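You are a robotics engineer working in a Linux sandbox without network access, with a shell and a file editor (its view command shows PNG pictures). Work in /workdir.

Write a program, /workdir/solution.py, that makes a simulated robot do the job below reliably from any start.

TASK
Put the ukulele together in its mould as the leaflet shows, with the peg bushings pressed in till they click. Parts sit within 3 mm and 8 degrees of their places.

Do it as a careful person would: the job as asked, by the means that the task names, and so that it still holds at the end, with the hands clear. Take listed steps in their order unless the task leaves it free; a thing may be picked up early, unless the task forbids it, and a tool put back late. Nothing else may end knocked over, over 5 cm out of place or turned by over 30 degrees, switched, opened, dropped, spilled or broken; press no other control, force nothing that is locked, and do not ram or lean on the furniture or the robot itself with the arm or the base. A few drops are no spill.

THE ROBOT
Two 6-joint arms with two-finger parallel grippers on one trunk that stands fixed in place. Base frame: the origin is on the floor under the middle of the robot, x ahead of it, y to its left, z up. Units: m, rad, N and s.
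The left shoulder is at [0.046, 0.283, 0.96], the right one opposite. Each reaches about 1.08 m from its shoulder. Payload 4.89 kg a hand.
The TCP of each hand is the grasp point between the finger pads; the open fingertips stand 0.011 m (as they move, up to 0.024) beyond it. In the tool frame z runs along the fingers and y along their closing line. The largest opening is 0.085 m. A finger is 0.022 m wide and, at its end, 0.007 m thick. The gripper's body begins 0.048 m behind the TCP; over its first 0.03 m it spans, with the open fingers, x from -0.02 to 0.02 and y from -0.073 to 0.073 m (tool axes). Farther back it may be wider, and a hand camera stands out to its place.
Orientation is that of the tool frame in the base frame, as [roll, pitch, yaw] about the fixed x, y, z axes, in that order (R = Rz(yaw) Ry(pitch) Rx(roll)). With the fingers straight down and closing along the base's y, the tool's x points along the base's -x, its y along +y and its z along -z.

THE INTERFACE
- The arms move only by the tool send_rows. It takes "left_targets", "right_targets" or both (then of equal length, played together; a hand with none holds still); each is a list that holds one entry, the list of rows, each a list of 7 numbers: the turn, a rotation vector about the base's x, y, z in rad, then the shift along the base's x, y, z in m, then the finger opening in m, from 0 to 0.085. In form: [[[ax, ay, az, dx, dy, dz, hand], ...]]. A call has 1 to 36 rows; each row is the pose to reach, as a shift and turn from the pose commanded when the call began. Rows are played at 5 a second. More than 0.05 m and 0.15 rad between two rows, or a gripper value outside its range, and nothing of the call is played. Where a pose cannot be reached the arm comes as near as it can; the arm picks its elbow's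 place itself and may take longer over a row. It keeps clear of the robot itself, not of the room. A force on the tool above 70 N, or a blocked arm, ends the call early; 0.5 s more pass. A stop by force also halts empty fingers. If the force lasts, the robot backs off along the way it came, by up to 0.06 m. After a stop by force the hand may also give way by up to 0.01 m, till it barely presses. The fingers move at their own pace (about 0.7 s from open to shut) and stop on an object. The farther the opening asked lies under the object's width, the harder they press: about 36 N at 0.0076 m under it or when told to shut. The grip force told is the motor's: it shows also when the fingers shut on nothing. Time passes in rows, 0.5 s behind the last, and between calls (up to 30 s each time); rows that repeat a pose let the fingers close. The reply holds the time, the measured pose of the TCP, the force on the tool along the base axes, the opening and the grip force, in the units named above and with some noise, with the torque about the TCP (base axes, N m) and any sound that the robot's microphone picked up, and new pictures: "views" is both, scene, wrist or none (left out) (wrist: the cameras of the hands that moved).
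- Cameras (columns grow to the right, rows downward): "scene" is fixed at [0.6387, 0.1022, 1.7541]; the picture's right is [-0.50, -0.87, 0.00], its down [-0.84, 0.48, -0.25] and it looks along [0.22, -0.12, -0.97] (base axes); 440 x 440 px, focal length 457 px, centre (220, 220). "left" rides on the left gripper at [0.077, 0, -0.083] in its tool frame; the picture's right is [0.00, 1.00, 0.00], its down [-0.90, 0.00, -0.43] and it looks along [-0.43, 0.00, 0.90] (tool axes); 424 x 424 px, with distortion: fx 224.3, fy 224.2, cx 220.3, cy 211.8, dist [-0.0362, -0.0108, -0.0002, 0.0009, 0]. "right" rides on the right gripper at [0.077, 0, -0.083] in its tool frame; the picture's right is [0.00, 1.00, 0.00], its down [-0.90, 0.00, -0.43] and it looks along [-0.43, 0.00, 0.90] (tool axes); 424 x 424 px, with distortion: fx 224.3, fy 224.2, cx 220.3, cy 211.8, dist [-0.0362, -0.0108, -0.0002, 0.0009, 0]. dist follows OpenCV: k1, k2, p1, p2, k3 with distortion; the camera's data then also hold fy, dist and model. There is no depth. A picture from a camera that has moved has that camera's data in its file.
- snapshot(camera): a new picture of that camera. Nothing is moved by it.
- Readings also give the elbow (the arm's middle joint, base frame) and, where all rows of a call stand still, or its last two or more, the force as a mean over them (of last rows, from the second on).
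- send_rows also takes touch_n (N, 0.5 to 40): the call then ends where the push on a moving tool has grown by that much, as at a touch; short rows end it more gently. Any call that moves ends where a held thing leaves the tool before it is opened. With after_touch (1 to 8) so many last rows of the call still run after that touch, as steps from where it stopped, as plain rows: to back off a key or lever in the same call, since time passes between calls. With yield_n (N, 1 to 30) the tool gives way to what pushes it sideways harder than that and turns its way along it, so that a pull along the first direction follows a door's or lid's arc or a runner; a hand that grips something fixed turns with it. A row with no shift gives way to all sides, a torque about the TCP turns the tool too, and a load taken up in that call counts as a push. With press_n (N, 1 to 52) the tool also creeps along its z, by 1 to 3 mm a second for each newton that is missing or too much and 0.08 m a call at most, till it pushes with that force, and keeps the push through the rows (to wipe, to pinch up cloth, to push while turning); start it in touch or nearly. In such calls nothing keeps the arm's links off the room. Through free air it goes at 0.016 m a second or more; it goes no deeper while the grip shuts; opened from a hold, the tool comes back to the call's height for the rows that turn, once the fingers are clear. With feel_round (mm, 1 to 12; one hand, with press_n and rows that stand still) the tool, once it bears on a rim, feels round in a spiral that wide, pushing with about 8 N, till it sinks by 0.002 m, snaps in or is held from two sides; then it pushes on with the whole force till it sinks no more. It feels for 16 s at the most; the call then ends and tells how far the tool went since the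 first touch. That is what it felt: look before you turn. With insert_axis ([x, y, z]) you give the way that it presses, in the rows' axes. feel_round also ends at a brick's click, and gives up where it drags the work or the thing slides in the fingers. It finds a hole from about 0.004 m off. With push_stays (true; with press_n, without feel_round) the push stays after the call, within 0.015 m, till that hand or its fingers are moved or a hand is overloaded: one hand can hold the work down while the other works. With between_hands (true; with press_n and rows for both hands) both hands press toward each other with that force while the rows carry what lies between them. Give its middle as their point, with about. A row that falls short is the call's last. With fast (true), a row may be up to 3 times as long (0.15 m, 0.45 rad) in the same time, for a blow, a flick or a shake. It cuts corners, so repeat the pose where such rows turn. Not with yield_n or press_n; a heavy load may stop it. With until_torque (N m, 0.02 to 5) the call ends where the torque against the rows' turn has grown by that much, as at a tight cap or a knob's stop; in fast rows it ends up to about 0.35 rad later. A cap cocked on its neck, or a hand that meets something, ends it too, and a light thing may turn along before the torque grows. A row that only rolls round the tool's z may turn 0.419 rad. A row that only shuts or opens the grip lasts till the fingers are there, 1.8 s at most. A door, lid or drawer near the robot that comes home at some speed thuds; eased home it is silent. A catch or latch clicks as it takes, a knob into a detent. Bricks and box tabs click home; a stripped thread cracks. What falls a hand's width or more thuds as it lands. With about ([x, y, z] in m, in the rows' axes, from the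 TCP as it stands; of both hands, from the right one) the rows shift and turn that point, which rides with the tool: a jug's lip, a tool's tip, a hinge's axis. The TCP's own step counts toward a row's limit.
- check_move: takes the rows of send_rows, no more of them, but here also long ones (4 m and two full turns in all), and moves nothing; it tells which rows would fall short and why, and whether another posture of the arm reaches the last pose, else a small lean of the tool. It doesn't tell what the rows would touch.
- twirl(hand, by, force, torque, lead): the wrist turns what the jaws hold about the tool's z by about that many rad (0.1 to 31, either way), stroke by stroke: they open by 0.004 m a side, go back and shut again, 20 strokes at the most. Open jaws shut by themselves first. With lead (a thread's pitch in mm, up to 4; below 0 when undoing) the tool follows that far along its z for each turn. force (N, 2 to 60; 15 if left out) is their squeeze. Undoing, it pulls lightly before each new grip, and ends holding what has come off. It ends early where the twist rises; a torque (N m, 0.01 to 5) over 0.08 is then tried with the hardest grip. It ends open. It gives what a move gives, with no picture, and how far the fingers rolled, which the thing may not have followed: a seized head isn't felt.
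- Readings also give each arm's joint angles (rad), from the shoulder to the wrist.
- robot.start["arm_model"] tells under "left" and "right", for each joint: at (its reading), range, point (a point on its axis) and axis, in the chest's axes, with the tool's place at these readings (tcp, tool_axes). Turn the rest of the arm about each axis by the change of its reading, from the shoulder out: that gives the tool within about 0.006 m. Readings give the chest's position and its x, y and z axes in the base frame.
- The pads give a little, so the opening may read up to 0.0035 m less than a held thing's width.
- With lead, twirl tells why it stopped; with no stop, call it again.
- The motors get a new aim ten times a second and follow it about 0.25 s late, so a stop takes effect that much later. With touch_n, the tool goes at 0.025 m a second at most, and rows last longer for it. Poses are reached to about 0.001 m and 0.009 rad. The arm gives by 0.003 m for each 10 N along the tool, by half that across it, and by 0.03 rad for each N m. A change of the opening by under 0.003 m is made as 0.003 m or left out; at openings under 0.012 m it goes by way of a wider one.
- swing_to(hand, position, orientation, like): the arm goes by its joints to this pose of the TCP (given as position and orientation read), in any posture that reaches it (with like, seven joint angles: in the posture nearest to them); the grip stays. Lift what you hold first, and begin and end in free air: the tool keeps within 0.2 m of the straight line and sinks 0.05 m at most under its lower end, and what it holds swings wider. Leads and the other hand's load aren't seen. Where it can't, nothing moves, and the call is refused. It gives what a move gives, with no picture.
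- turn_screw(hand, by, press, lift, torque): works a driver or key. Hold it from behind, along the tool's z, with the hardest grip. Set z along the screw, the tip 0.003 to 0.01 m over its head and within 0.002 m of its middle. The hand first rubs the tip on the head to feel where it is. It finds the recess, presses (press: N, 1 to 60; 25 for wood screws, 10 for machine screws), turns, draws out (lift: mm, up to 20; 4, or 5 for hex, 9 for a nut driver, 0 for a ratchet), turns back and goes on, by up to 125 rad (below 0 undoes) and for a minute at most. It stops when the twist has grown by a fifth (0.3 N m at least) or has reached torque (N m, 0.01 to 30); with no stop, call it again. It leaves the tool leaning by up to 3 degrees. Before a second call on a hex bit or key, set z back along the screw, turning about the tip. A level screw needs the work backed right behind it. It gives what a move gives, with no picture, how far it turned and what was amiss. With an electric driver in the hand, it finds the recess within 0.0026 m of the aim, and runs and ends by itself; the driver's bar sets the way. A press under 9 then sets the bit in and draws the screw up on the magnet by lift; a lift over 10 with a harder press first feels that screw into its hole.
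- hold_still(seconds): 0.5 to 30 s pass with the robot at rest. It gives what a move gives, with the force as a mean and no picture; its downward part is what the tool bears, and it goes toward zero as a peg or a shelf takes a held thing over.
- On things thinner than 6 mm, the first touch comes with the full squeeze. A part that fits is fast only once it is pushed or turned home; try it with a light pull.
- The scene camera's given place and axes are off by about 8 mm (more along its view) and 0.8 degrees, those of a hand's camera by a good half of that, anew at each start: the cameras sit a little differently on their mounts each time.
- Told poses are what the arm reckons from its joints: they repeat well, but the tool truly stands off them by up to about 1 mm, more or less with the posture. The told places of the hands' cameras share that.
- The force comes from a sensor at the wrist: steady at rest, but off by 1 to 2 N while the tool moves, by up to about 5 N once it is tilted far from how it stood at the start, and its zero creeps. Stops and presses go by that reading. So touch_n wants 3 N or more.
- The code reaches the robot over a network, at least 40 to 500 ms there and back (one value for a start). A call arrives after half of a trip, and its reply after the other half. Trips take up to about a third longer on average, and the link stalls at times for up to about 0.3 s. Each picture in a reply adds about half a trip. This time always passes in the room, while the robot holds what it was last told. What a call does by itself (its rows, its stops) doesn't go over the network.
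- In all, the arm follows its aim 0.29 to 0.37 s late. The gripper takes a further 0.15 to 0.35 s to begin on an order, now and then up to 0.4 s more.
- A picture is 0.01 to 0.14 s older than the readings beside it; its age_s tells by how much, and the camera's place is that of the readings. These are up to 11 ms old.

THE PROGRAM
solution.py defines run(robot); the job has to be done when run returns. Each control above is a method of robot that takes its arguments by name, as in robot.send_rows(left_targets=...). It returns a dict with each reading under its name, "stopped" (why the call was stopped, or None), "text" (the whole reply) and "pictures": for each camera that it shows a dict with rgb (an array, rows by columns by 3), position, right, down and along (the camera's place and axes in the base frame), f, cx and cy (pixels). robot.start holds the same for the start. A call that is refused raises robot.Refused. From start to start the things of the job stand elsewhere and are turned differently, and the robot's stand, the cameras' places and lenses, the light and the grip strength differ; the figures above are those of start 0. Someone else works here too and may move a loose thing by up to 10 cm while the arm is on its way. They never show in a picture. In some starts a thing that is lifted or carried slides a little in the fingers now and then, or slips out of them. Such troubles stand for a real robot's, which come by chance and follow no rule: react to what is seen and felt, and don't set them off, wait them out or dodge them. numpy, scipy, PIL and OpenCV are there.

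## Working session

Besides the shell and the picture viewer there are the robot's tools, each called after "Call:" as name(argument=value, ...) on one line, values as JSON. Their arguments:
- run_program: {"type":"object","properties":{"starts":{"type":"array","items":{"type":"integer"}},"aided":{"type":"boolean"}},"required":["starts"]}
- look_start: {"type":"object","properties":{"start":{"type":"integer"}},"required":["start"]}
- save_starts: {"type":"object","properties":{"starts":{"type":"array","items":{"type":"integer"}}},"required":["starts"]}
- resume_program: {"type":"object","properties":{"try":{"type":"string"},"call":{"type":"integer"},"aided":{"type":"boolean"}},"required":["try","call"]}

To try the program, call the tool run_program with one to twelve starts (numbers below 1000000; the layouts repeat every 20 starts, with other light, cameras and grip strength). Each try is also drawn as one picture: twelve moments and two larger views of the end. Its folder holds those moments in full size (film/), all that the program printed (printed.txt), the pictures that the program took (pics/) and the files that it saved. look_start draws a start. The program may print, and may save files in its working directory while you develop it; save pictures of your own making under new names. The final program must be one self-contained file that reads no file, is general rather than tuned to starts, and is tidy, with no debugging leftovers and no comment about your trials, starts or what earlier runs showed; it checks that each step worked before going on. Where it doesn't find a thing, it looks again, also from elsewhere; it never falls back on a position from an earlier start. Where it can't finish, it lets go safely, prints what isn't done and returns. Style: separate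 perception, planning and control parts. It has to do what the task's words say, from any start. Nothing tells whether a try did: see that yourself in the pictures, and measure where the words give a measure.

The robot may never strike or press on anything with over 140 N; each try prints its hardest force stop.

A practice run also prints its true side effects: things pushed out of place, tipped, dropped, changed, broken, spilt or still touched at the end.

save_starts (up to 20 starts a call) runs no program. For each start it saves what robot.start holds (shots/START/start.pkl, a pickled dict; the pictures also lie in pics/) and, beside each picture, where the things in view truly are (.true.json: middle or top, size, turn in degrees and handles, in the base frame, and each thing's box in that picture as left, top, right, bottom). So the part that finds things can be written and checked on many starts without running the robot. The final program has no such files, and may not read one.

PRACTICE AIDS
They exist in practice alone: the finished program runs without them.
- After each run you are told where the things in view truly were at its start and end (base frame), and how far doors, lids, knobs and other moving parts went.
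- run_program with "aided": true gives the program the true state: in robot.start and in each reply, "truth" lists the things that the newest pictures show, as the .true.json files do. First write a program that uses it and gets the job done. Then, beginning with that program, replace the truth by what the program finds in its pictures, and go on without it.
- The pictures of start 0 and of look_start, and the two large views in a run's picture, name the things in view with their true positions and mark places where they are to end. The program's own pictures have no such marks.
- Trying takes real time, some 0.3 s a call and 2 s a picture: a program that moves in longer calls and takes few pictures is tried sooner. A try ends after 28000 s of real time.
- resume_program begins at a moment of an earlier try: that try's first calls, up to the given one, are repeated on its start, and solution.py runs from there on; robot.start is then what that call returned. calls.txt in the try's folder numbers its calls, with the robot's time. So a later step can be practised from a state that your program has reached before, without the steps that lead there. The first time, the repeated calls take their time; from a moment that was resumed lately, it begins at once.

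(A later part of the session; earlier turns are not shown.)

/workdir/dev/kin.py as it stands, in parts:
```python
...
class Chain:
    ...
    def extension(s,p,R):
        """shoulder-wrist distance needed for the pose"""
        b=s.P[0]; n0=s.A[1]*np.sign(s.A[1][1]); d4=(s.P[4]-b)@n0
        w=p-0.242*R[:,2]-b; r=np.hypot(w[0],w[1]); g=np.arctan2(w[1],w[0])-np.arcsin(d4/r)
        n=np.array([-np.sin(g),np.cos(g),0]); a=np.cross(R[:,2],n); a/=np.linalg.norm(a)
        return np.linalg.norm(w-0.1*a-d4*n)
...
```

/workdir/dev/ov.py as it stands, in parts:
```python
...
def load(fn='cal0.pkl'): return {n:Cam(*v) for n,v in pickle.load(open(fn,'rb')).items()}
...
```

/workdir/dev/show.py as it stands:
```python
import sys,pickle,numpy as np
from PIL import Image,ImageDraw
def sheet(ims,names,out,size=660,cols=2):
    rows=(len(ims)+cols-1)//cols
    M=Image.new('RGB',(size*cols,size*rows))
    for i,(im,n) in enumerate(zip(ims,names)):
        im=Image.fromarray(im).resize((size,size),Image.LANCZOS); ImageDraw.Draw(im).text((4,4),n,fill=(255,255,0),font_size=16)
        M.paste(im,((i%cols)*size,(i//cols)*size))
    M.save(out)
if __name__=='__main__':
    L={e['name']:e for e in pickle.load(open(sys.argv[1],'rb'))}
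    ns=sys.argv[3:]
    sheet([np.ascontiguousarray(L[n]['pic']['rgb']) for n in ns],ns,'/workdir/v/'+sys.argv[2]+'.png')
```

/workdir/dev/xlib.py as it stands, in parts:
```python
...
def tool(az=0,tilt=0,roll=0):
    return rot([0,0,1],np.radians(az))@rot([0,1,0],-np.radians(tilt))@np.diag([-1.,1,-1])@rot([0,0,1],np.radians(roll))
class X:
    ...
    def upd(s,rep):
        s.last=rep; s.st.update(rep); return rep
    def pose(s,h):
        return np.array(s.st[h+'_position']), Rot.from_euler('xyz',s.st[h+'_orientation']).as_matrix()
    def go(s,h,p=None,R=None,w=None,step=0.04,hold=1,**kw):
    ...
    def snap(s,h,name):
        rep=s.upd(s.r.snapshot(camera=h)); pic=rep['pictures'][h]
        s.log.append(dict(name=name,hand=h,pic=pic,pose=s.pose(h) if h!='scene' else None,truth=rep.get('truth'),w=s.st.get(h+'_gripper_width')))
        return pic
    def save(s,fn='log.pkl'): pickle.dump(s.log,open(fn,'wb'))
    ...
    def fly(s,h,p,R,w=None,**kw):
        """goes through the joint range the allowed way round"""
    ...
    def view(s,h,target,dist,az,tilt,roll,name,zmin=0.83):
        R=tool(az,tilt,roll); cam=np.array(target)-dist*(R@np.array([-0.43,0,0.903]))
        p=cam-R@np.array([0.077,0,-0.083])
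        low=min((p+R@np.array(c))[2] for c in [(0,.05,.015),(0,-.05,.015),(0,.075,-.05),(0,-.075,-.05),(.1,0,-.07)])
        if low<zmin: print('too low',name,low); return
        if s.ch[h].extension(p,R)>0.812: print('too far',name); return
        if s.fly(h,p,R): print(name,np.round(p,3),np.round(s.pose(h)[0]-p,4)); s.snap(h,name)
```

View /workdir/v/a.png

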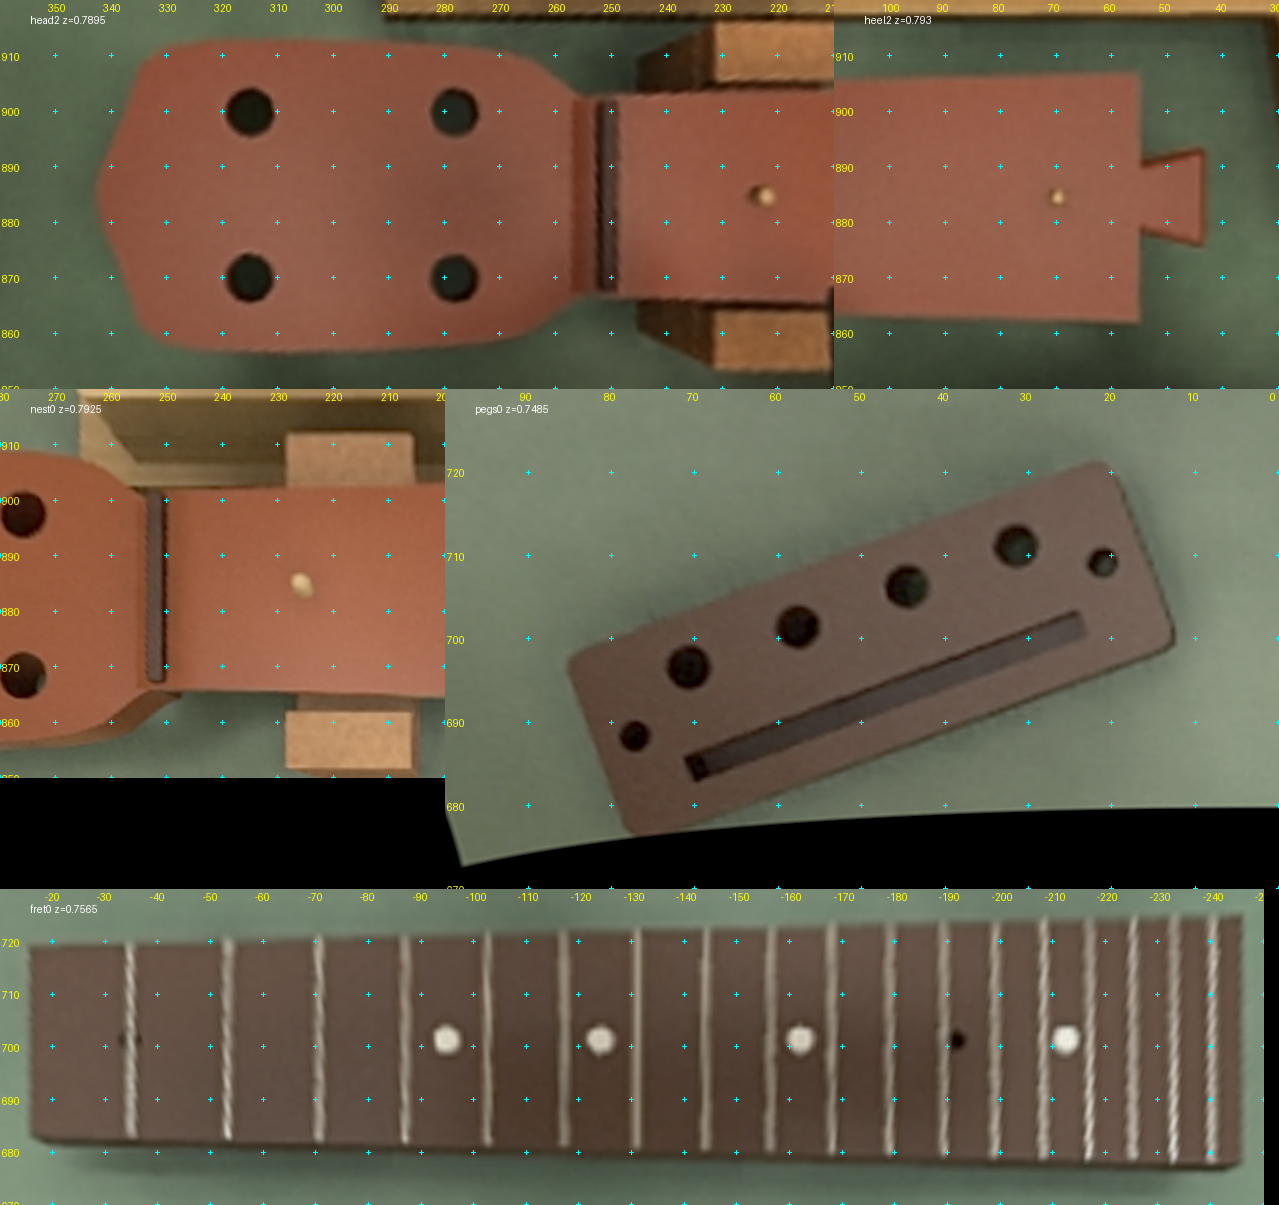

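View /workdir/v/b.png

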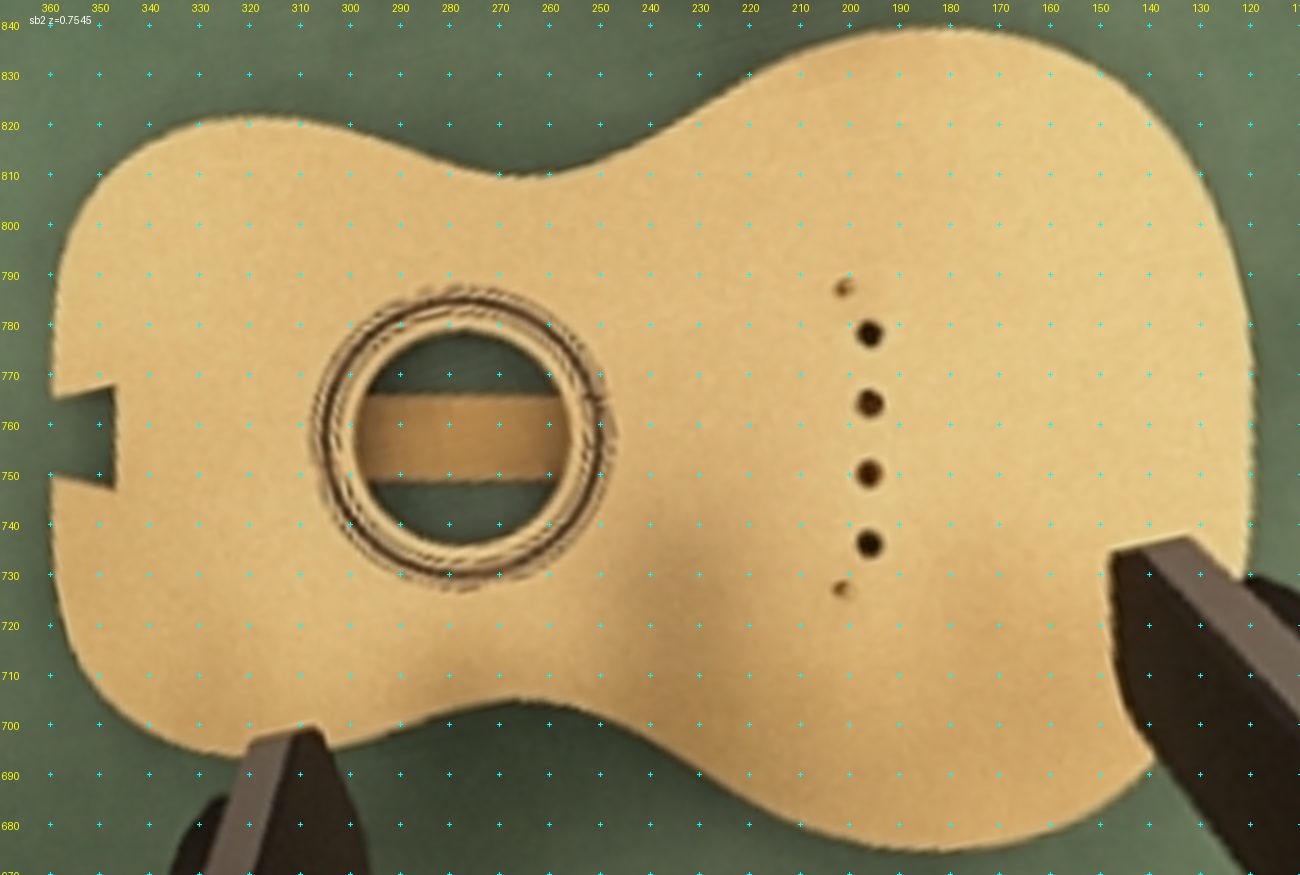

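```bash
cd /workdir/dev
cat > e3.py <<'EOF'
def tipz(w): return np.sqrt(.0575**2-(.037-(.085-w)/2)**2)-.033
def run(robot):
    x=X(robot); x.ch={h:Chain(robot.start,h) for h in ('left','right')}
    h='left'
    def P(tag,p=None,R=None):
        s=x.st; pp,RR=x.pose(h)
        print(tag,'t',s['t'],'p',np.round(pp*1e3,1) if p is None else np.round((pp-p)*1e3,2),'' if R is None else np.round(Rot.from_matrix(RR@R.T).as_rotvec()*1e3,1),'F',s[h+'_force'],'T',s[h+'_torque'],'w',s[h+'_gripper_width'],s[h+'_gripper_force'],'|',[l for l in x.last['text'].split('\n') if not l.startswith(('t:','left','right','chest'))])
    R=tool(-20,25,180); p=np.array([.80,.0,.86])
    x.fly(h,p,R); P('fly',p,R)
    for k in range(3): x.go(h,p,R,hold=0); P('fix',p,R)
    for d in ([.0003,0,0],[0,.0003,0],[0,0,-.0003],[-.0005,0,0],[0,-.002,0],[0,0,-.01],[0,0,.01]):
        p0=x.pose(h)[0]; x.go(h,p0+d,hold=0); P('step %s'%d,p0)
    for w in (.06,.03,.012,.008,.005,0,.016):
        x.go(h,w=w); P('w%g'%w); x.snap(h,'w%g'%w)
    R2=tool(0,0,0)
    def show(name):
        x.fly(h,[.72,.0,.92],tool(-30,0,0)); 
        x.snap(h,name+'_own')
        tp=x.pose(h)[0]-[0,0,.034]
        x.view('right',tp,.125,60,55,0,name+'_side',zmin=.8)
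        x.fly('right',[.6,-.3,1.0],tool(0,0))
    for name,c,az,wd,z in [('peg',(.813,.055),0,.005,.783),('pin',(.777,.06),0,.008,.767),('nut',(.777,-.115),-90,.005,.7565),('saddle',(.777,-.2),-90,.003,.757)]:
        R=tool(az,0 if name!='saddle' else 15,0); p=np.array([*c,z])-R[:,2]*.0243+[0,0,0 if name!='saddle' else .002]
        x.fly(h,p+[0,0,.04],R,w=.018); x.go(h,p+[0,0,.04],R); x.go(h,p,R,touch_n=5); P(name+' down',p,R)
        x.go(h,w=0,hold=2); P('grip',p,R); x.go(h,p+[0,0,.06],R); P('lift')
        show(name)
        x.fly(h,p+[0,0,.04],R); x.go(h,p+[0,0,.04],R); x.go(h,p+[0,0,.025],R); x.go(h,p-[0,0,.001],R,touch_n=4); P('back',p,R)
        x.go(h,w=.018,hold=2); x.go(h,p+[0,0,.06],R)
    R=tool(-20,25,180); p=np.array([.70,.11,.80]); x.fly(h,p,R,w=0); x.go(h,p-[0,0,.025],R); P('over')
    for tn,st in ((3,.02),(3,.002),(3,.0005)):
        p0=x.pose(h)[0]; x.go(h,p0-[0,0,.015 if st>.01 else .005],R,step=st,touch_n=tn); P('touch')
        x.upd(robot.hold_still(seconds=.5)); P('hold')
        x.go(h,x.pose(h)[0]+[0,0,.003],R); P('up')
    x.go(h,p,R)
    x.save()
EOF
cat xlib.py chain.txt e3.py > ../solution.py
```

```text
(no output)
```

Call:
run_program(starts=[0], aided=true)

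```text
start 0: the program ran to its end; ended at 172 s after 100 calls; force stops 1, the hardest at 70 N; side effects: none; picture: runs/005_start0/film.png
truly, at the start (base frame, m): short brace middle [1.025, 0.117, 0.754], turned 1.0 degrees; long brace middle [1.074, 0.113, 0.754], turned 5.0 degrees; soundboard middle [0.757, 0.241, 0.756], turned -90.0 degrees; ukulele neck middle [0.885, 0.194, 0.768], turned -90.0 degrees; fretboard middle [0.701, -0.131, 0.754], turned -90.0 degrees; bridge middle [0.699, 0.05, 0.744], turned 20.0 degrees; tuning peg middle [0.813, 0.055, 0.769], turned -90.0 degrees; tuning peg middle [0.813, 0.013, 0.769], turned -90.0 degrees; tuning peg middle [0.813, -0.029, 0.769], turned -90.0 degrees; tuning peg middle [0.813, -0.071, 0.769], turned -90.0 degrees; string nut middle [0.777, -0.115, 0.756], turned 0.0 degrees; saddle middle [0.777, -0.2, 0.756], turned 0.0 degrees; peg bushing middle [0.813, -0.159, 0.759], turned -90.0 degrees; peg bushing middle [0.801, -0.188, 0.759], turned -88.0 degrees; peg bushing middle [0.813, -0.231, 0.759], turned -90.0 degrees; green plug middle [0.715, -0.308, 0.746], turned 90.0 degrees
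truly, at the end (base frame, m): short brace middle [1.025, 0.117, 0.754], turned 1.0 degrees; long brace middle [1.074, 0.113, 0.754], turned 5.0 degrees; soundboard middle [0.757, 0.241, 0.756], turned -90.0 degrees; ukulele neck middle [0.885, 0.194, 0.768], turned -90.0 degrees; fretboard middle [0.701, -0.131, 0.754], turned -90.0 degrees; bridge middle [0.699, 0.05, 0.744], turned 20.0 degrees; tuning peg middle [0.813, 0.055, 0.769], turned -90.0 degrees; bridge pin middle [0.777, 0.059, 0.759], turned -89.0 degrees; tuning peg middle [0.813, 0.013, 0.769], turned -90.0 degrees; bridge pin middle [0.777, 0.026, 0.759], turned -90.0 degrees; tuning peg middle [0.813, -0.029, 0.77], turned -90.0 degrees; bridge pin middle [0.777, -0.008, 0.759], turned -90.0 degrees; tuning peg middle [0.813, -0.056, 0.764], turned -90.0 degrees; bridge pin middle [0.777, -0.042, 0.759], turned -90.0 degrees; string nut middle [0.777, -0.115, 0.758], turned 0.0 degrees; saddle middle [0.777, -0.2, 0.756], turned 0.0 degrees
ops so far: 1, the hardest at 70 N', "stopped in row 2 (left hand): the force on the tool changed by as much as was asked; the commanded pose now lies on the row's line, as far along as the tool got"]
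over t 157.5 p [699.5 110.1 774.8]  F [-0.2, -0.3, 1.0] T [0.03, 0.0, 0.02] w 0.0 29.1 | ['stops so far: 1, the hardest at 70 N']
STOP stopped in row 2 (left hand): the force on the tool changed by as much as was asked; the commanded pose now lies on the row's line, as far along as the tool got
touch t 159.0 p [699.4 110.2 766.5]  F [-0.1, -0.5, 0.7] T [0.07, -0.01, 0.02] w 0.0 28.9 | ['stops so far: 1, the hardest at 70 N', "stopped in row 2 (left hand): the force on the tool changed by as much as was asked; the commanded pose now lies on the row's line, as far along as the tool got"]
hold t 160.1 p [699.4 110.1 766.5]  F [0.0, -0.4, 0.6] T [0.06, 0.0, 0.01] w 0.0 28.8 | ['stops so far: 1, the hardest at 70 N']
up t 161.2 p [699.4 110.2 769.4]  F [0.4, 0.1, -0.1] T [-0.04, -0.01, -0.06] w 0.0 29.2 | ['stops so far: 1, the hardest at 70 N']
STOP stopped in row 4 (left hand): the force on the tool changed by as much as was asked; the commanded pose now lies on the row's line, as far along as the tool got
touch t 162.8 p [699.7 110.  766.5]  F [0.4, 0.2, 0.5] T [-0.07, -0.02, -0.03] w 0.0 29.3 | ['stops so far: 1, the hardest at 70 N', "stopped in row 4 (left hand): the force on the tool changed by as much as was asked; the commanded pose now lies on the row's line, as far along as the tool got"]
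hold t 163.9 p [699.7 110.  766.6]  F [0.2, 0.1, 0.2] T [-0.03, -0.03, -0.02] w 0.0 29.1 | ['stops so far: 1, the hardest at 70 N']
up t 165.0 p [699.4 110.4 769.4]  F [0.4, 0.0, -0.2] T [0.0, 0.0, -0.03] w 0.0 28.7 | ['stops so far: 1, the hardest at 70 N']
STOP stopped in row 12 (left hand): the force on the tool changed by as much as was asked; the commanded pose now lies on the row's line, as far along as the tool got
touch t 168.0 p [699.6 110.2 766.4]  F [0.8, -0.3, 1.0] T [0.0, 0.03, -0.02] w 0.0 29.2 | ['stops so far: 1, the hardest at 70 N', "stopped in row 12 (left hand): the force on the tool changed by as much as was asked; the commanded pose now lies on the row's line, as far along as the tool got"]
hold t 169.2 p [699.6 110.2 766.5]  F [0.3, -0.3, 0.3] T [0.01, 0.03, -0.01] w 0.0 28.7 | ['stops so far: 1, the hardest at 70 N']
up t 170.3 p [699.6 110.3 769.4]  F [0.2, -0.2, -0.3] T [0.0, -0.02, -0.01] w 0.0 28.4 | ['stops so far: 1, the hardest at 70 N']
```

```bash
cd /workdir; sed -e "s/the force on the tool changed by as much as was asked; the commanded pose now lies on the row's line, as far along as the tool got/TOUCH/g; s/'stops so far: 1, the hardest at 70 N'//" runs/005_start0/printed.txt | cut -c1-260 | head -50; cd dev; python3 - <<'EOF'
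import pickle,numpy as np
from show import sheet
L={e['name']:e for e in pickle.load(open('../runs/005_start0/log.pkl','rb'))}
ns=[n for n in L if '_' in n]; print(ns)
ims=[np.ascontiguousarray(L[n]['pic']['rgb'][152:272,160:280] if 'side' in n else L[n]['pic']['rgb'][195:315,160:280]) for n in ns]
sheet(ims,ns,'/workdir/v/a.png',330,4)
EOF
```

```text
NO IK [0.8  0.   0.86]
fly t 0.0 p [-193.1  230.5  223.2] [  606.1  -106.5 -2734.2] F [0.0, 0.0, 0.0] T [0.0, 0.0, 0.0] w 0.0852 0.1 | []
fix t 5.2 p [-4.4  6.8  5. ] [ 18.2  -5.  -74.3] F [0.0, -0.5, 1.1] T [0.07, 0.03, 0.02] w 0.0852 0.1 | []
fix t 6.2 p [-3.2  6.8  4.5] [ 18.2  -5.  -74.3] F [-0.4, -0.7, 0.5] T [0.07, -0.07, 0.02] w 0.0852 0.1 | []
fix t 7.1 p [-2.6  8.1  3.6] [ 18.2  -5.  -74.3] F [-0.4, -0.3, 0.4] T [0.03, -0.07, 0.02] w 0.0852 0.1 | []
step [0.0003, 0, 0] t 8.0 p [ 0.7 -0.6 -0.4]  F [-0.2, -0.4, 0.4] T [0.04, -0.04, 0.02] w 0.0852 0.0 | []
step [0, 0.0003, 0] t 9.0 p [0.1 0.  0.1]  F [-0.3, -0.3, 0.4] T [0.02, -0.05, 0.02] w 0.0852 0.1 | []
step [0, 0, -0.0003] t 9.9 p [0. 0. 0.]  F [-0.4, -0.3, 0.5] T [0.01, -0.06, 0.01] w 0.0852 0.1 | []
step [-0.0005, 0, 0] t 10.8 p [-1.   0.4  0.3]  F [-0.1, -0.4, 0.4] T [0.03, -0.02, 0.02] w 0.0852 0.0 | []
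step [0, -0.002, 0] t 11.8 p [-0.2 -2.3 -0.5]  F [0.0, 0.0, 0.2] T [-0.01, -0.04, -0.02] w 0.0852 0.0 | []
step [0, 0, -0.01] t 12.7 p [ 0.2  0.1 -8.9]  F [-0.1, -0.6, 1.1] T [0.07, 0.0, 0.03] w 0.0852 0.0 | []
step [0, 0, 0.01] t 13.7 p [0.1 0.2 9.3]  F [0.1, -0.3, 0.0] T [0.02, -0.04, -0.03] w 0.0852 0.3 | []
w0.06 t 15.6 p [797.4   5.9 863.6]  F [-0.1, -0.1, 0.0] T [0.0, -0.06, -0.01] w 0.0603 0.0 | []
w0.03 t 17.3 p [797.4   5.9 863.6]  F [0.0, -0.2, -0.1] T [0.01, -0.04, 0.0] w 0.0303 0.0 | []
w0.012 t 19.1 p [797.4   5.9 863.6]  F [0.0, -0.1, -0.1] T [-0.01, -0.07, -0.01] w 0.0123 0.0 | []
w0.008 t 20.6 p [797.4   5.9 863.6]  F [0.1, -0.4, -0.2] T [0.03, -0.06, 0.0] w 0.0087 0.0 | []
w0.005 t 22.6 p [797.4   5.9 863.6]  F [0.0, -0.1, -0.1] T [0.0, -0.05, -0.02] w 0.0057 0.1 | []
w0 t 24.3 p [797.4   5.9 863.6]  F [0.1, -0.2, -0.1] T [0.01, -0.04, -0.02] w 0.0 29.0 | []
w0.016 t 26.0 p [797.4   5.9 863.6]  F [-0.1, -0.2, 0.0] T [0.01, -0.06, -0.01] w 0.0159 0.1 | []
peg down t 36.9 p [ 0.5  0.4 -0.3] [ 1.6 -4.   0.4] F [0.0, -0.5, 0.1] T [0.05, 0.0, 0.01] w 0.0189 0.0 | []
grip t 38.8 p [ 0.5  0.5 -0.3] [-7.6  2.  -0.4] F [-0.3, -0.8, 0.0] T [0.1, -0.07, 0.0] w 0.0051 33.0 | []
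lift t 40.2 p [813.   55.2 867.3]  F [0.0, -0.5, -0.2] T [0.05, 0.0, -0.02] w 0.0051 32.8 | []
STOP stopped in row 13 (right hand): the force on the tool passed its limit at 70 N (the readings are from after the stop); the commanded pose is now the measured one
back t 55.3 p [-0.1  0.1 -0.4] [-1.6 -2.   3.6] F [0.1, -0.5, 1.4] T [0.04, -0.01, 0.01] w 0.0051 32.7 | []
pin down t 63.4 p [-0.3  0.6 -0.6] [1.6 2.  3.6] F [0.0, -0.8, 1.2] T [0.11, -0.03, 0.0] w 0.018 0.0 | []
grip t 65.1 p [-0.3  0.5 -0.6] [ 1.6  2.  -5.6] F [-0.1, -0.5, 0.8] T [0.08, -0.04, 0.01] w 0.0081 35.4 | []
lift t 66.4 p [776.7  60.2 851.7]  F [-0.3, -0.6, -0.2] T [0.07, -0.05, -0.03] w 0.0081 35.8 | []
pin_side [ 0.714 -0.01   0.922] [-0.0003 -0.0003 -0.0002]
back t 81.8 p [ 0.2 -0.2 -0.4] [-3.6  9.   1.6] F [-0.7, -0.2, 1.5] T [0.03, -0.04, 0.01] w 0.0081 35.2 | []
nut down t 92.7 p [ 0.1 -0.9  0.1] [-7.  -1.6 -3.8] F [-0.1, -0.4, 0.8] T [0.05, -0.02, 0.03] w 0.0183 0.0 | []
grip t 94.6 p [ 0.  -0.9  0.1] [-7.  -1.6 -1.8] F [-0.5, -0.7, 0.9] T [0.03, 0.0, 0.04] w 0.0048 34.0 | []
lift t 96.0 p [ 776.8 -114.2  840.8]  F [-0.4, -0.7, 0.3] T [0.1, -0.05, -0.02] w 0.0048 33.1 | []
nut_side [ 0.714 -0.01   0.923] [-0.0007 -0.0002 -0.0004]
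STOP stopped in row 2 (left hand): TOUCH
back t 113.7 p [ 0.3 -0.5  2.5] [-5.   4.6  0.2] F [0.2, -0.7, 1.6] T [0.01, -0.03, 0.0] w 0.0048 32.6 | [, "stopped in row 2 (left hand): TOUCH"]
saddle down t 122.0 p [0.2  0.11 0.73] [-0.2  3.5  0.3] F [0.1, -0.2, 1.0] T [0.04, 0.01, 0.0] w 0.018 0.1 | []
grip t 124.0 p [0.2  0.21 0.83] [-0.2  3.5  0.3] F [0.3, 0.0, 0.8] T [0.02, 0.03, 0.0] w 0.0033 31.1 | []
lift t 125.3 p [ 777.2 -193.7  842. ]  F [0.6, 0.3, 0.0] T [-0.02, 0.07, -0.03] w 0.0033 30.5 | []
saddle_side [ 0.714 -0.01   0.922] [-0.0007 -0.0002  0.0002]
STOP stopped in row 2 (left hand): TOUCH
back t 143.3 p [0.3  0.21 0.73] [-0.2  5.4  5.8] F [-0.5, 0.1, 1.2] T [0.0, -0.05, 0.02] w 0.0033 30.7 | [, "stopped in row 2 (left hand): TOUCH"]
over t 157.5 p [699.5 110.1 774.8]  F [-0.2, -0.3, 1.0] T [0.03, 0.0, 0.02] w 0.0 29.1 | []
STOP stopped in row 2 (left hand): TOUCH
touch t 159.0 p [699.4 110.2 766.5]  F [-0.1, -0.5, 0.7] T [0.07, -0.01, 0.02] w 0.0 28.9 | [, "stopped in row 2 (left hand): TOUCH"]
hold t 160.1 p [699.4 110.1 766.5]  F [0.0, -0.4, 0.6] T [0.06, 0.0, 0.01] w 0.0 28.8 | []
up t 161.2 p [699.4 110.2 769.4]  F [0.4, 0.1, -0.1] T [-0.04, -0.01, -0.06] w 0.0 29.2 | []
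STOP stopped in row 4 (left hand): TOUCH
touch t 162.8 p [699.7 110.  766.5]  F [0.4, 0.2, 0.5] T [-0.07, -0.02, -0.03] w 0.0 29.3 | [, "stopped in row 4 (left hand): TOUCH"]
hold t 163.9 p [699.7 110.  766.6]  F [0.2, 0.1, 0.2] T [-0.03, -0.03, -0.02] w 0.0 29.1 | []
up t 165.0 p [699.4 110.4 769.4]  F [0.4, 0.0, -0.2] T [0.0, 0.0, -0.03] w 0.0 28.7 | []
['peg_own', 'pin_own', 'pin_side', 'nut_own', 'nut_side', 'saddle_own', 'saddle_side']
```

View /workdir/v/a.png

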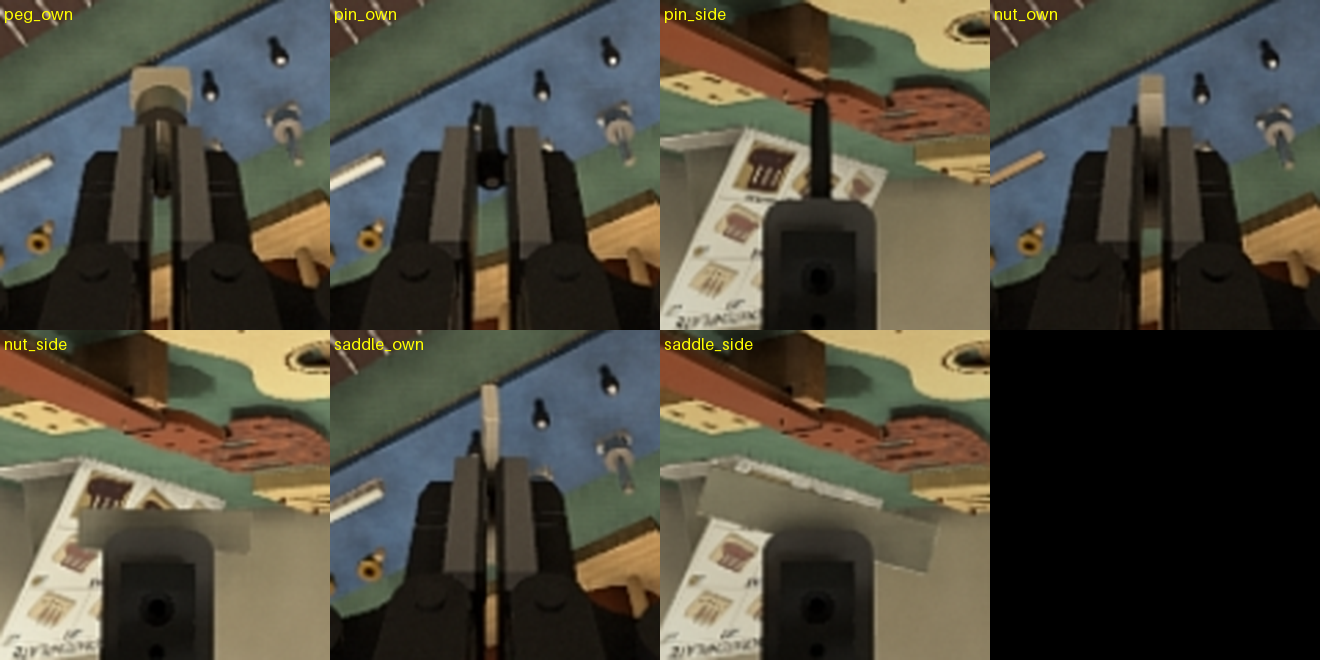

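```bash
cd /workdir/dev && cat > e4.py <<'EOF'
def run(robot):
    x=X(robot); x.ch={h:Chain(robot.start,h) for h in ('left','right')}
    h='left'
    R=tool(-30,25,180); p=np.array([.93,.15,.88])
    x.fly(h,[.8,.15,.95],tool(-30,20,0)); x.fly(h,p,R,w=.01); 
    p0,R0=x.pose(h)
    def P(tag):
        s=x.st; pp,RR=x.pose(h)
        print(tag,s['t'],np.round((pp-p0)*1e3,1),np.round(Rot.from_matrix(RR@R0.T).as_rotvec()*1e3,0),s[h+'_force'],s[h+'_joint angles'])
    def step(d,n=1,rv=(0,0,0)): x.upd(robot.send_rows(left_targets=[[[*rv,*d,.01]]*n]))
    P('at')
    for k in range(2): step((0,0,0),3); P('hold')
    for ax in range(3):
        for sg in (1,1,1,1,1,-1,-1,-1,-1,-1):
            d=[0,0,0]; d[ax]=sg*.0004; step(d); P('%d%+d'%(ax,sg))
    for k in range(3): step((0,0,0),1,(0,0,.004)); P('rz')
    for k in range(3): step((0,0,0),1,(0,.004,0)); P('ry')
    for d in ([0,0,.01],[0,0,-.01],[.01,0,0],[-.01,0,0],[0,.01,0],[0,-.01,0]):
        step(d); P(str(d)); step((0,0,0),5); P(' hold')
EOF
cat xlib.py chain.txt e4.py > ../solution.py
```

```text
(no output)
```

Call:
run_program(starts=[1])

```text
start 1: the program ran to its end; ended at 61 s after 52 calls; force stops 0; side effects: none; picture: runs/006_start1/film.png
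truly, at the start (base frame, m): short brace middle [1.021, 0.163, 0.753], turned -9.0 degrees; long brace middle [1.06, 0.087, 0.754], turned 0.0 degrees; soundboard middle [0.757, 0.241, 0.756], turned -90.0 degrees; ukulele neck middle [0.885, 0.194, 0.768], turned -90.0 degrees; fretboard middle [0.713, -0.131, 0.754], turned -94.0 degrees; bridge middle [0.71, 0.07, 0.744], turned 3.0 degrees; tuning peg middle [0.813, 0.055, 0.769], turned -90.0 degrees; bridge pin middle [0.777, 0.06, 0.759], turned -90.0 degrees; tuning peg middle [0.813, 0.013, 0.769], turned -90.0 degrees; bridge pin middle [0.777, 0.026, 0.759], turned -90.0 degrees; tuning peg middle [0.813, -0.029, 0.769], turned -90.0 degrees; tuning peg middle [0.813, -0.071, 0.769], turned -90.0 degrees; string nut middle [0.777, -0.115, 0.756], turned 0.0 degrees; saddle middle [0.777, -0.2, 0.756], turned 0.0 degrees; peg bushing middle [0.807, -0.11, 0.759], turned -87.0 degrees; peg bushing middle [0.808, -0.151, 0.759], turned -87.0 degrees
truly, at the end (base frame, m): short brace middle [1.021, 0.163, 0.753], turned -9.0 degrees; long brace middle [1.06, 0.087, 0.754], turned 0.0 degrees; soundboard middle [0.757, 0.241, 0.756], turned -90.0 degrees; ukulele neck middle [0.885, 0.194, 0.768], turned -90.0 degrees; fretboard middle [0.713, -0.131, 0.754], turned -94.0 degrees; bridge middle [0.71, 0.07, 0.744], turned 3.0 degrees; tuning peg middle [0.813, 0.055, 0.769], turned -90.0 degrees; bridge pin middle [0.777, 0.06, 0.759], turned -90.0 degrees; tuning peg middle [0.813, 0.013, 0.769], turned -90.0 degrees; bridge pin middle [0.777, 0.026, 0.759], turned -90.0 degrees; tuning peg middle [0.813, -0.029, 0.769], turned -90.0 degrees; tuning peg middle [0.813, -0.071, 0.769], turned -90.0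 degrees; string nut middle [0.777, -0.115, 0.756], turned 0.0 degrees; saddle middle [0.777, -0.2, 0.756], turned 0.0 degrees; peg bushing middle [0.807, -0.11, 0.759], turned -87.0 degrees; peg bushing middle [0.808, -0.151, 0.759], turned -87.0 degrees
0. 0. 0.] [0.2, 0.0, -0.5] [0.108, 0.946, 0.0, 1.005, 2.354, 1.405, 2.759]
2-1 36.2 [0.4 0.  2.1] [0. 0. 0.] [0.1, 0.3, -0.5] [0.108, 0.946, 0.0, 1.005, 2.354, 1.405, 2.759]
2-1 37.1 [0.4 0.  1. ] [0. 0. 0.] [0.4, -0.5, -0.2] [0.108, 0.948, 0.0, 1.005, 2.356, 1.405, 2.759]
2-1 38.0 [0.3 0.  1. ] [0. 0. 0.] [0.3, -0.3, -0.1] [0.108, 0.948, 0.0, 1.005, 2.356, 1.405, 2.759]
2-1 38.9 [0.2 0.  0.1] [0. 0. 0.] [-0.2, -0.2, -0.3] [0.108, 0.949, 0.0, 1.007, 2.358, 1.405, 2.759]
2-1 39.8 [0.2 0.  0.4] [0. 0. 0.] [-0.1, 0.1, -0.2] [0.108, 0.948, 0.0, 1.007, 2.358, 1.405, 2.759]
rz 40.7 [0.2 0.  0.4] [0. 0. 0.] [0.1, 0.0, -0.2] [0.108, 0.948, 0.0, 1.007, 2.358, 1.405, 2.759]
rz 41.6 [0.2 0.1 0.1] [-6.  6.  8.] [-0.1, -0.2, -0.6] [0.108, 0.949, 0.0, 1.004, 2.354, 1.401, 2.77]
rz 42.5 [ 0.2  0.1 -0.3] [-5.  5.  7.] [0.5, -0.4, -0.3] [0.108, 0.949, 0.0, 1.005, 2.356, 1.401, 2.768]
ry 43.4 [ 0.2  0.1 -0.2] [-5.  5.  7.] [-0.1, -0.2, -0.2] [0.108, 0.949, 0.0, 1.005, 2.356, 1.401, 2.768]
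ry 44.2 [ 0.3  0.  -0.1] [ 1. 10.  6.] [0.4, -0.3, 0.1] [0.11, 0.951, 0.0, 0.997, 2.342, 1.407, 2.768]
ry 45.2 [ 0.2  0.  -0.2] [-5. 18.  6.] [0.0, -0.3, 0.7] [0.108, 0.953, 0.0, 0.991, 2.334, 1.4, 2.768]
[0, 0, 0.01] 46.0 [ 0.3  0.  10. ] [-6. 16.  5.] [-0.5, 0.4, -0.1] [0.108, 0.942, 0.0, 0.984, 2.316, 1.4, 2.768]
 hold 47.8 [0.2 0.  9.9] [-5. 17.  6.] [-0.6, 0.1, -0.4] [0.108, 0.942, 0.0, 0.984, 2.316, 1.4, 2.768]
[0, 0, -0.01] 48.6 [-0.1  0.2  0.4] [-5. 17.  6.] [-0.3, 0.1, 0.4] [0.108, 0.951, 0.0, 0.993, 2.334, 1.4, 2.768]
 hold 50.4 [-0.1  0.2  0.4] [-5. 17.  6.] [-0.3, 0.4, 0.5] [0.108, 0.951, 0.0, 0.993, 2.334, 1.4, 2.768]
[0.01, 0, 0] 51.2 [10.   0.3 -0.2] [-5. 17.  6.] [-1.0, 0.1, 0.1] [0.106, 0.979, 0.0, 0.941, 2.307, 1.4, 2.766]
 hold 52.9 [10.   0.4 -0.1] [-5. 17.  6.] [-0.9, 0.0, 0.0] [0.106, 0.979, 0.0, 0.942, 2.309, 1.4, 2.766]
[-0.01, 0, 0] 53.8 [ 0.2  0.7 -0.2] [-6. 16.  6.] [0.3, 0.1, 0.0] [0.106, 0.953, 0.0, 0.993, 2.335, 1.4, 2.768]
 hold 55.5 [ 0.2  0.7 -0.3] [-5. 18.  6.] [0.1, 0.1, 0.0] [0.106, 0.953, 0.0, 0.993, 2.334, 1.4, 2.768]
[0, 0.01, 0] 56.4 [ 0.3 10.3 -0.4] [-6. 16.  6.] [0.2, -0.5, -0.3] [0.094, 0.946, 0.0, 1.007, 2.339, 1.395, 2.756]
 hold 58.1 [ 0.2 10.1 -0.5] [-5. 18.  6.] [0.4, -0.2, -0.3] [0.094, 0.946, 0.0, 1.005, 2.339, 1.395, 2.756]
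[0, -0.01, 0] 59.0 [ 0.2 -0.3 -0.1] [-5. 18.  8.] [-0.3, 1.0, -0.1] [0.108, 0.953, 0.0, 0.991, 2.334, 1.4, 2.77]
 hold 60.7 [ 0.3  0.2 -0.2] [-5. 18.  6.] [-0.4, 1.1, -0.1] [0.108, 0.953, 0.0, 0.993, 2.334, 1.4, 2.768]
```

```bash
cd /workdir; head -31 runs/006_start1/printed.txt | tr -d ','
```

```text
at 10.3 [0. 0. 0.] [0. 0. 0.] [-0.3 -0.5 1.1] [0.108 0.948 0.0 1.009 2.36 1.403 2.761]
hold 11.6 [0.  0.1 0. ] [0. 0. 0.] [-0.4 -0.6 1.3] [0.108 0.948 0.0 1.009 2.36 1.405 2.759]
hold 12.9 [0.  0.1 0. ] [0. 0. 0.] [-0.4 -0.7 1.2] [0.108 0.948 0.0 1.009 2.36 1.405 2.759]
0+1 13.8 [0.  0.1 0. ] [0. 0. 0.] [-0.4 -0.4 0.9] [0.108 0.948 0.0 1.009 2.36 1.405 2.759]
0+1 14.7 [ 0.9  0.3 -0.1] [0. 0. 0.] [-0.8 -1.3 1.0] [0.108 0.951 0.0 1.004 2.356 1.403 2.759]
0+1 15.6 [0.9 0.2 0.1] [0. 0. 0.] [-0.7 -1.0 0.6] [0.108 0.951 0.0 1.004 2.358 1.405 2.759]
0+1 16.5 [2.3 0.  0. ] [0. 0. 0.] [-0.6 -0.1 0.1] [0.108 0.953 0.0 0.997 2.354 1.403 2.759]
0+1 17.4 [ 2.1 -0.1  0.2] [0. 0. 0.] [-0.8 -0.2 0.0] [0.108 0.953 0.0 0.998 2.354 1.403 2.759]
0-1 18.2 [ 2.2 -0.1  0.1] [0. 0. 0.] [-0.6 -0.4 0.2] [0.108 0.953 0.0 0.998 2.354 1.403 2.759]
0-1 19.1 [ 2.2 -0.1  0.1] [0. 0. 0.] [-0.9 -0.4 0.4] [0.108 0.953 0.0 0.998 2.354 1.403 2.759]
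0-1 20.0 [1.  0.7 0.1] [0. 0. 0.] [-1.0 -0.2 0.7] [0.108 0.951 0.0 1.002 2.356 1.403 2.759]
0-1 20.9 [ 0.6 -0.3  0.2] [0. 0. 0.] [-1.2 -0.2 0.4] [0.108 0.949 0.0 1.005 2.358 1.405 2.759]
0-1 21.8 [ 0.6 -0.3  0.2] [0. 0. 0.] [-0.8 -0.4 0.6] [0.108 0.949 0.0 1.005 2.358 1.405 2.759]
1+1 22.7 [-0.2  0.6  0. ] [0. 0. 0.] [-0.7 -0.1 0.8] [0.108 0.948 0.0 1.009 2.36 1.403 2.759]
1+1 23.6 [-0.2  0.6  0. ] [0. 0. 0.] [-0.7 -0.3 1.1] [0.108 0.948 0.0 1.009 2.36 1.403 2.759]
1+1 24.5 [ 0.2  1.3 -0.1] [0. 0. 0.] [-0.8 -0.4 0.8] [0.106 0.948 0.0 1.007 2.358 1.403 2.759]
1+1 25.4 [0.2 1.2 0. ] [0. 0. 0.] [-0.5 -0.5 0.8] [0.106 0.948 0.0 1.007 2.358 1.403 2.759]
1+1 26.3 [-0.4  2.1  0.3] [0. 0. 0.] [-0.7 -0.2 1.0] [0.106 0.946 0.0 1.012 2.361 1.403 2.758]
1-1 27.2 [-0.5  2.1  0.3] [0. 0. 0.] [-1.0 -0.2 0.9] [0.106 0.946 0.0 1.012 2.361 1.403 2.758]
1-1 28.1 [ 0.4  1.1 -0.1] [0. 0. 0.] [-0.3 -0.6 0.4] [0.106 0.948 0.0 1.007 2.358 1.403 2.759]
1-1 28.9 [ 0.4  1.1 -0.1] [0. 0. 0.] [-0.5 -0.5 0.2] [0.106 0.948 0.0 1.007 2.36 1.403 2.759]
1-1 29.8 [-0.2  0.6  0. ] [0. 0. 0.] [-0.3 -0.8 0.4] [0.108 0.948 0.0 1.011 2.36 1.403 2.759]
1-1 30.8 [0.  0.5 0. ] [0. 0. 0.] [-0.4 -0.8 0.4] [0.108 0.948 0.0 1.009 2.36 1.403 2.759]
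2+1 31.7 [0.2 0.2 0.1] [0. 0. 0.] [0.1 -0.6 -0.2] [0.108 0.949 0.0 1.007 2.358 1.405 2.759]
2+1 32.6 [0.3 0.3 1.1] [0. 0. 0.] [-0.1 -0.2 -0.2] [0.108 0.948 0.0 1.005 2.356 1.405 2.759]
2+1 33.5 [0.3 0.3 1.1] [0. 0. 0.] [-0.1 -0.1 0.1] [0.108 0.948 0.0 1.005 2.356 1.405 2.759]
2+1 34.4 [0.3 0.3 1.1] [0. 0. 0.] [0.2 -0.1 0.1] [0.108 0.948 0.0 1.005 2.356 1.405 2.759]
2+1 35.3 [0.3 0.  2.1] [0. 0. 0.] [0.2 0.0 -0.5] [0.108 0.946 0.0 1.005 2.354 1.405 2.759]
2-1 36.2 [0.4 0.  2.1] [0. 0. 0.] [0.1 0.3 -0.5] [0.108 0.946 0.0 1.005 2.354 1.405 2.759]
2-1 37.1 [0.4 0.  1. ] [0. 0. 0.] [0.4 -0.5 -0.2] [0.108 0.948 0.0 1.005 2.356 1.405 2.759]
2-1 38.0 [0.3 0.  1. ] [0. 0. 0.] [0.3 -0.3 -0.1] [0.108 0.948 0.0 1.005 2.356 1.405 2.759]
```

```bash
cd /workdir/dev && cat > e5.py <<'EOF'
def run(robot):
    x=X(robot); x.ch={h:Chain(robot.start,h) for h in ('left','right')}
    h='left'; rng=np.random.default_rng(0); D=[]
    R=tool(-30,25,180); p=np.array([.93,.15,.88])
    x.fly(h,[.8,.15,.95],tool(-30,20,0)); x.fly(h,p,R,w=.01); 
    cp=np.zeros(3); cR=np.eye(3)
    def goto(tp,tR,n=1):
        nonlocal cp,cR
        rv=Rot.from_matrix(tR@cR.T).as_rotvec(); d=tp-cp
        x.upd(robot.send_rows(left_targets=[[[*map(float,rv),*map(float,d),.01]]*n])); cp,cR=tp,tR
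        D.append((cp,cR,*x.pose(h),x.st[h+'_joint angles'],x.st[h+'_force']))
    I=np.eye(3)
    for k in range(40): goto(rng.normal(size=3)*.0004,I)
    for k in range(40): goto(rng.normal(size=3)*.004,I)
    for k in range(40): goto(np.zeros(3),Rot.from_rotvec(rng.normal(size=3)*.004).as_matrix())
    for k in range(40): goto(np.zeros(3),Rot.from_rotvec(rng.normal(size=3)*.025).as_matrix())
    for k in range(30):
        t=rng.normal(size=3)*.0005*[1,1,0]; goto(t+[0,0,.005],I); goto(t,I)
    pickle.dump(D,open('D.pkl','wb'))
EOF
cat xlib.py chain.txt e5.py > ../solution.py
```

```text
(no output)
```

Call:
run_program(starts=[1], aided=true)

```text
start 1: the program ran to its end; ended at 208 s after 222 calls; force stops 0; side effects: none; picture: runs/007_start1/film.png
truly, at the start (base frame, m): short brace middle [1.021, 0.163, 0.753], turned -9.0 degrees; long brace middle [1.06, 0.087, 0.754], turned 0.0 degrees; soundboard middle [0.757, 0.241, 0.756], turned -90.0 degrees; ukulele neck middle [0.885, 0.194, 0.768], turned -90.0 degrees; fretboard middle [0.713, -0.131, 0.754], turned -94.0 degrees; bridge middle [0.71, 0.07, 0.744], turned 3.0 degrees; tuning peg middle [0.813, 0.055, 0.769], turned -90.0 degrees; bridge pin middle [0.777, 0.06, 0.759], turned -90.0 degrees; tuning peg middle [0.813, 0.013, 0.769], turned -90.0 degrees; bridge pin middle [0.777, 0.026, 0.759], turned -90.0 degrees; tuning peg middle [0.813, -0.029, 0.769], turned -90.0 degrees; tuning peg middle [0.813, -0.071, 0.769], turned -90.0 degrees; string nut middle [0.777, -0.115, 0.756], turned 0.0 degrees; saddle middle [0.777, -0.2, 0.756], turned 0.0 degrees; peg bushing middle [0.807, -0.11, 0.759], turned -87.0 degrees; peg bushing middle [0.808, -0.151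, 0.759], turned -87.0 degrees
truly, at the end (base frame, m): short brace middle [1.021, 0.163, 0.753], turned -9.0 degrees; long brace middle [1.06, 0.087, 0.754], turned 0.0 degrees; soundboard middle [0.757, 0.241, 0.756], turned -90.0 degrees; ukulele neck middle [0.885, 0.194, 0.768], turned -90.0 degrees; fretboard middle [0.713, -0.131, 0.754], turned -94.0 degrees; bridge middle [0.71, 0.07, 0.744], turned 3.0 degrees; tuning peg middle [0.813, 0.055, 0.769], turned -90.0 degrees; bridge pin middle [0.777, 0.06, 0.759], turned -90.0 degrees; tuning peg middle [0.813, 0.013, 0.769], turned -90.0 degrees; bridge pin middle [0.777, 0.026, 0.759], turned -90.0 degrees; tuning peg middle [0.813, -0.029, 0.769], turned -90.0 degrees; tuning peg middle [0.813, -0.071, 0.769], turned -90.0 degrees; string nut middle [0.777, -0.115, 0.756], turned 0.0 degrees; saddle middle [0.777, -0.2, 0.756], turned 0.0 degrees; peg bushing middle [0.807, -0.11, 0.759], turned -87.0 degrees; peg bushing middle [0.808, -0.151, 0.759], turned -87.0 degrees
```

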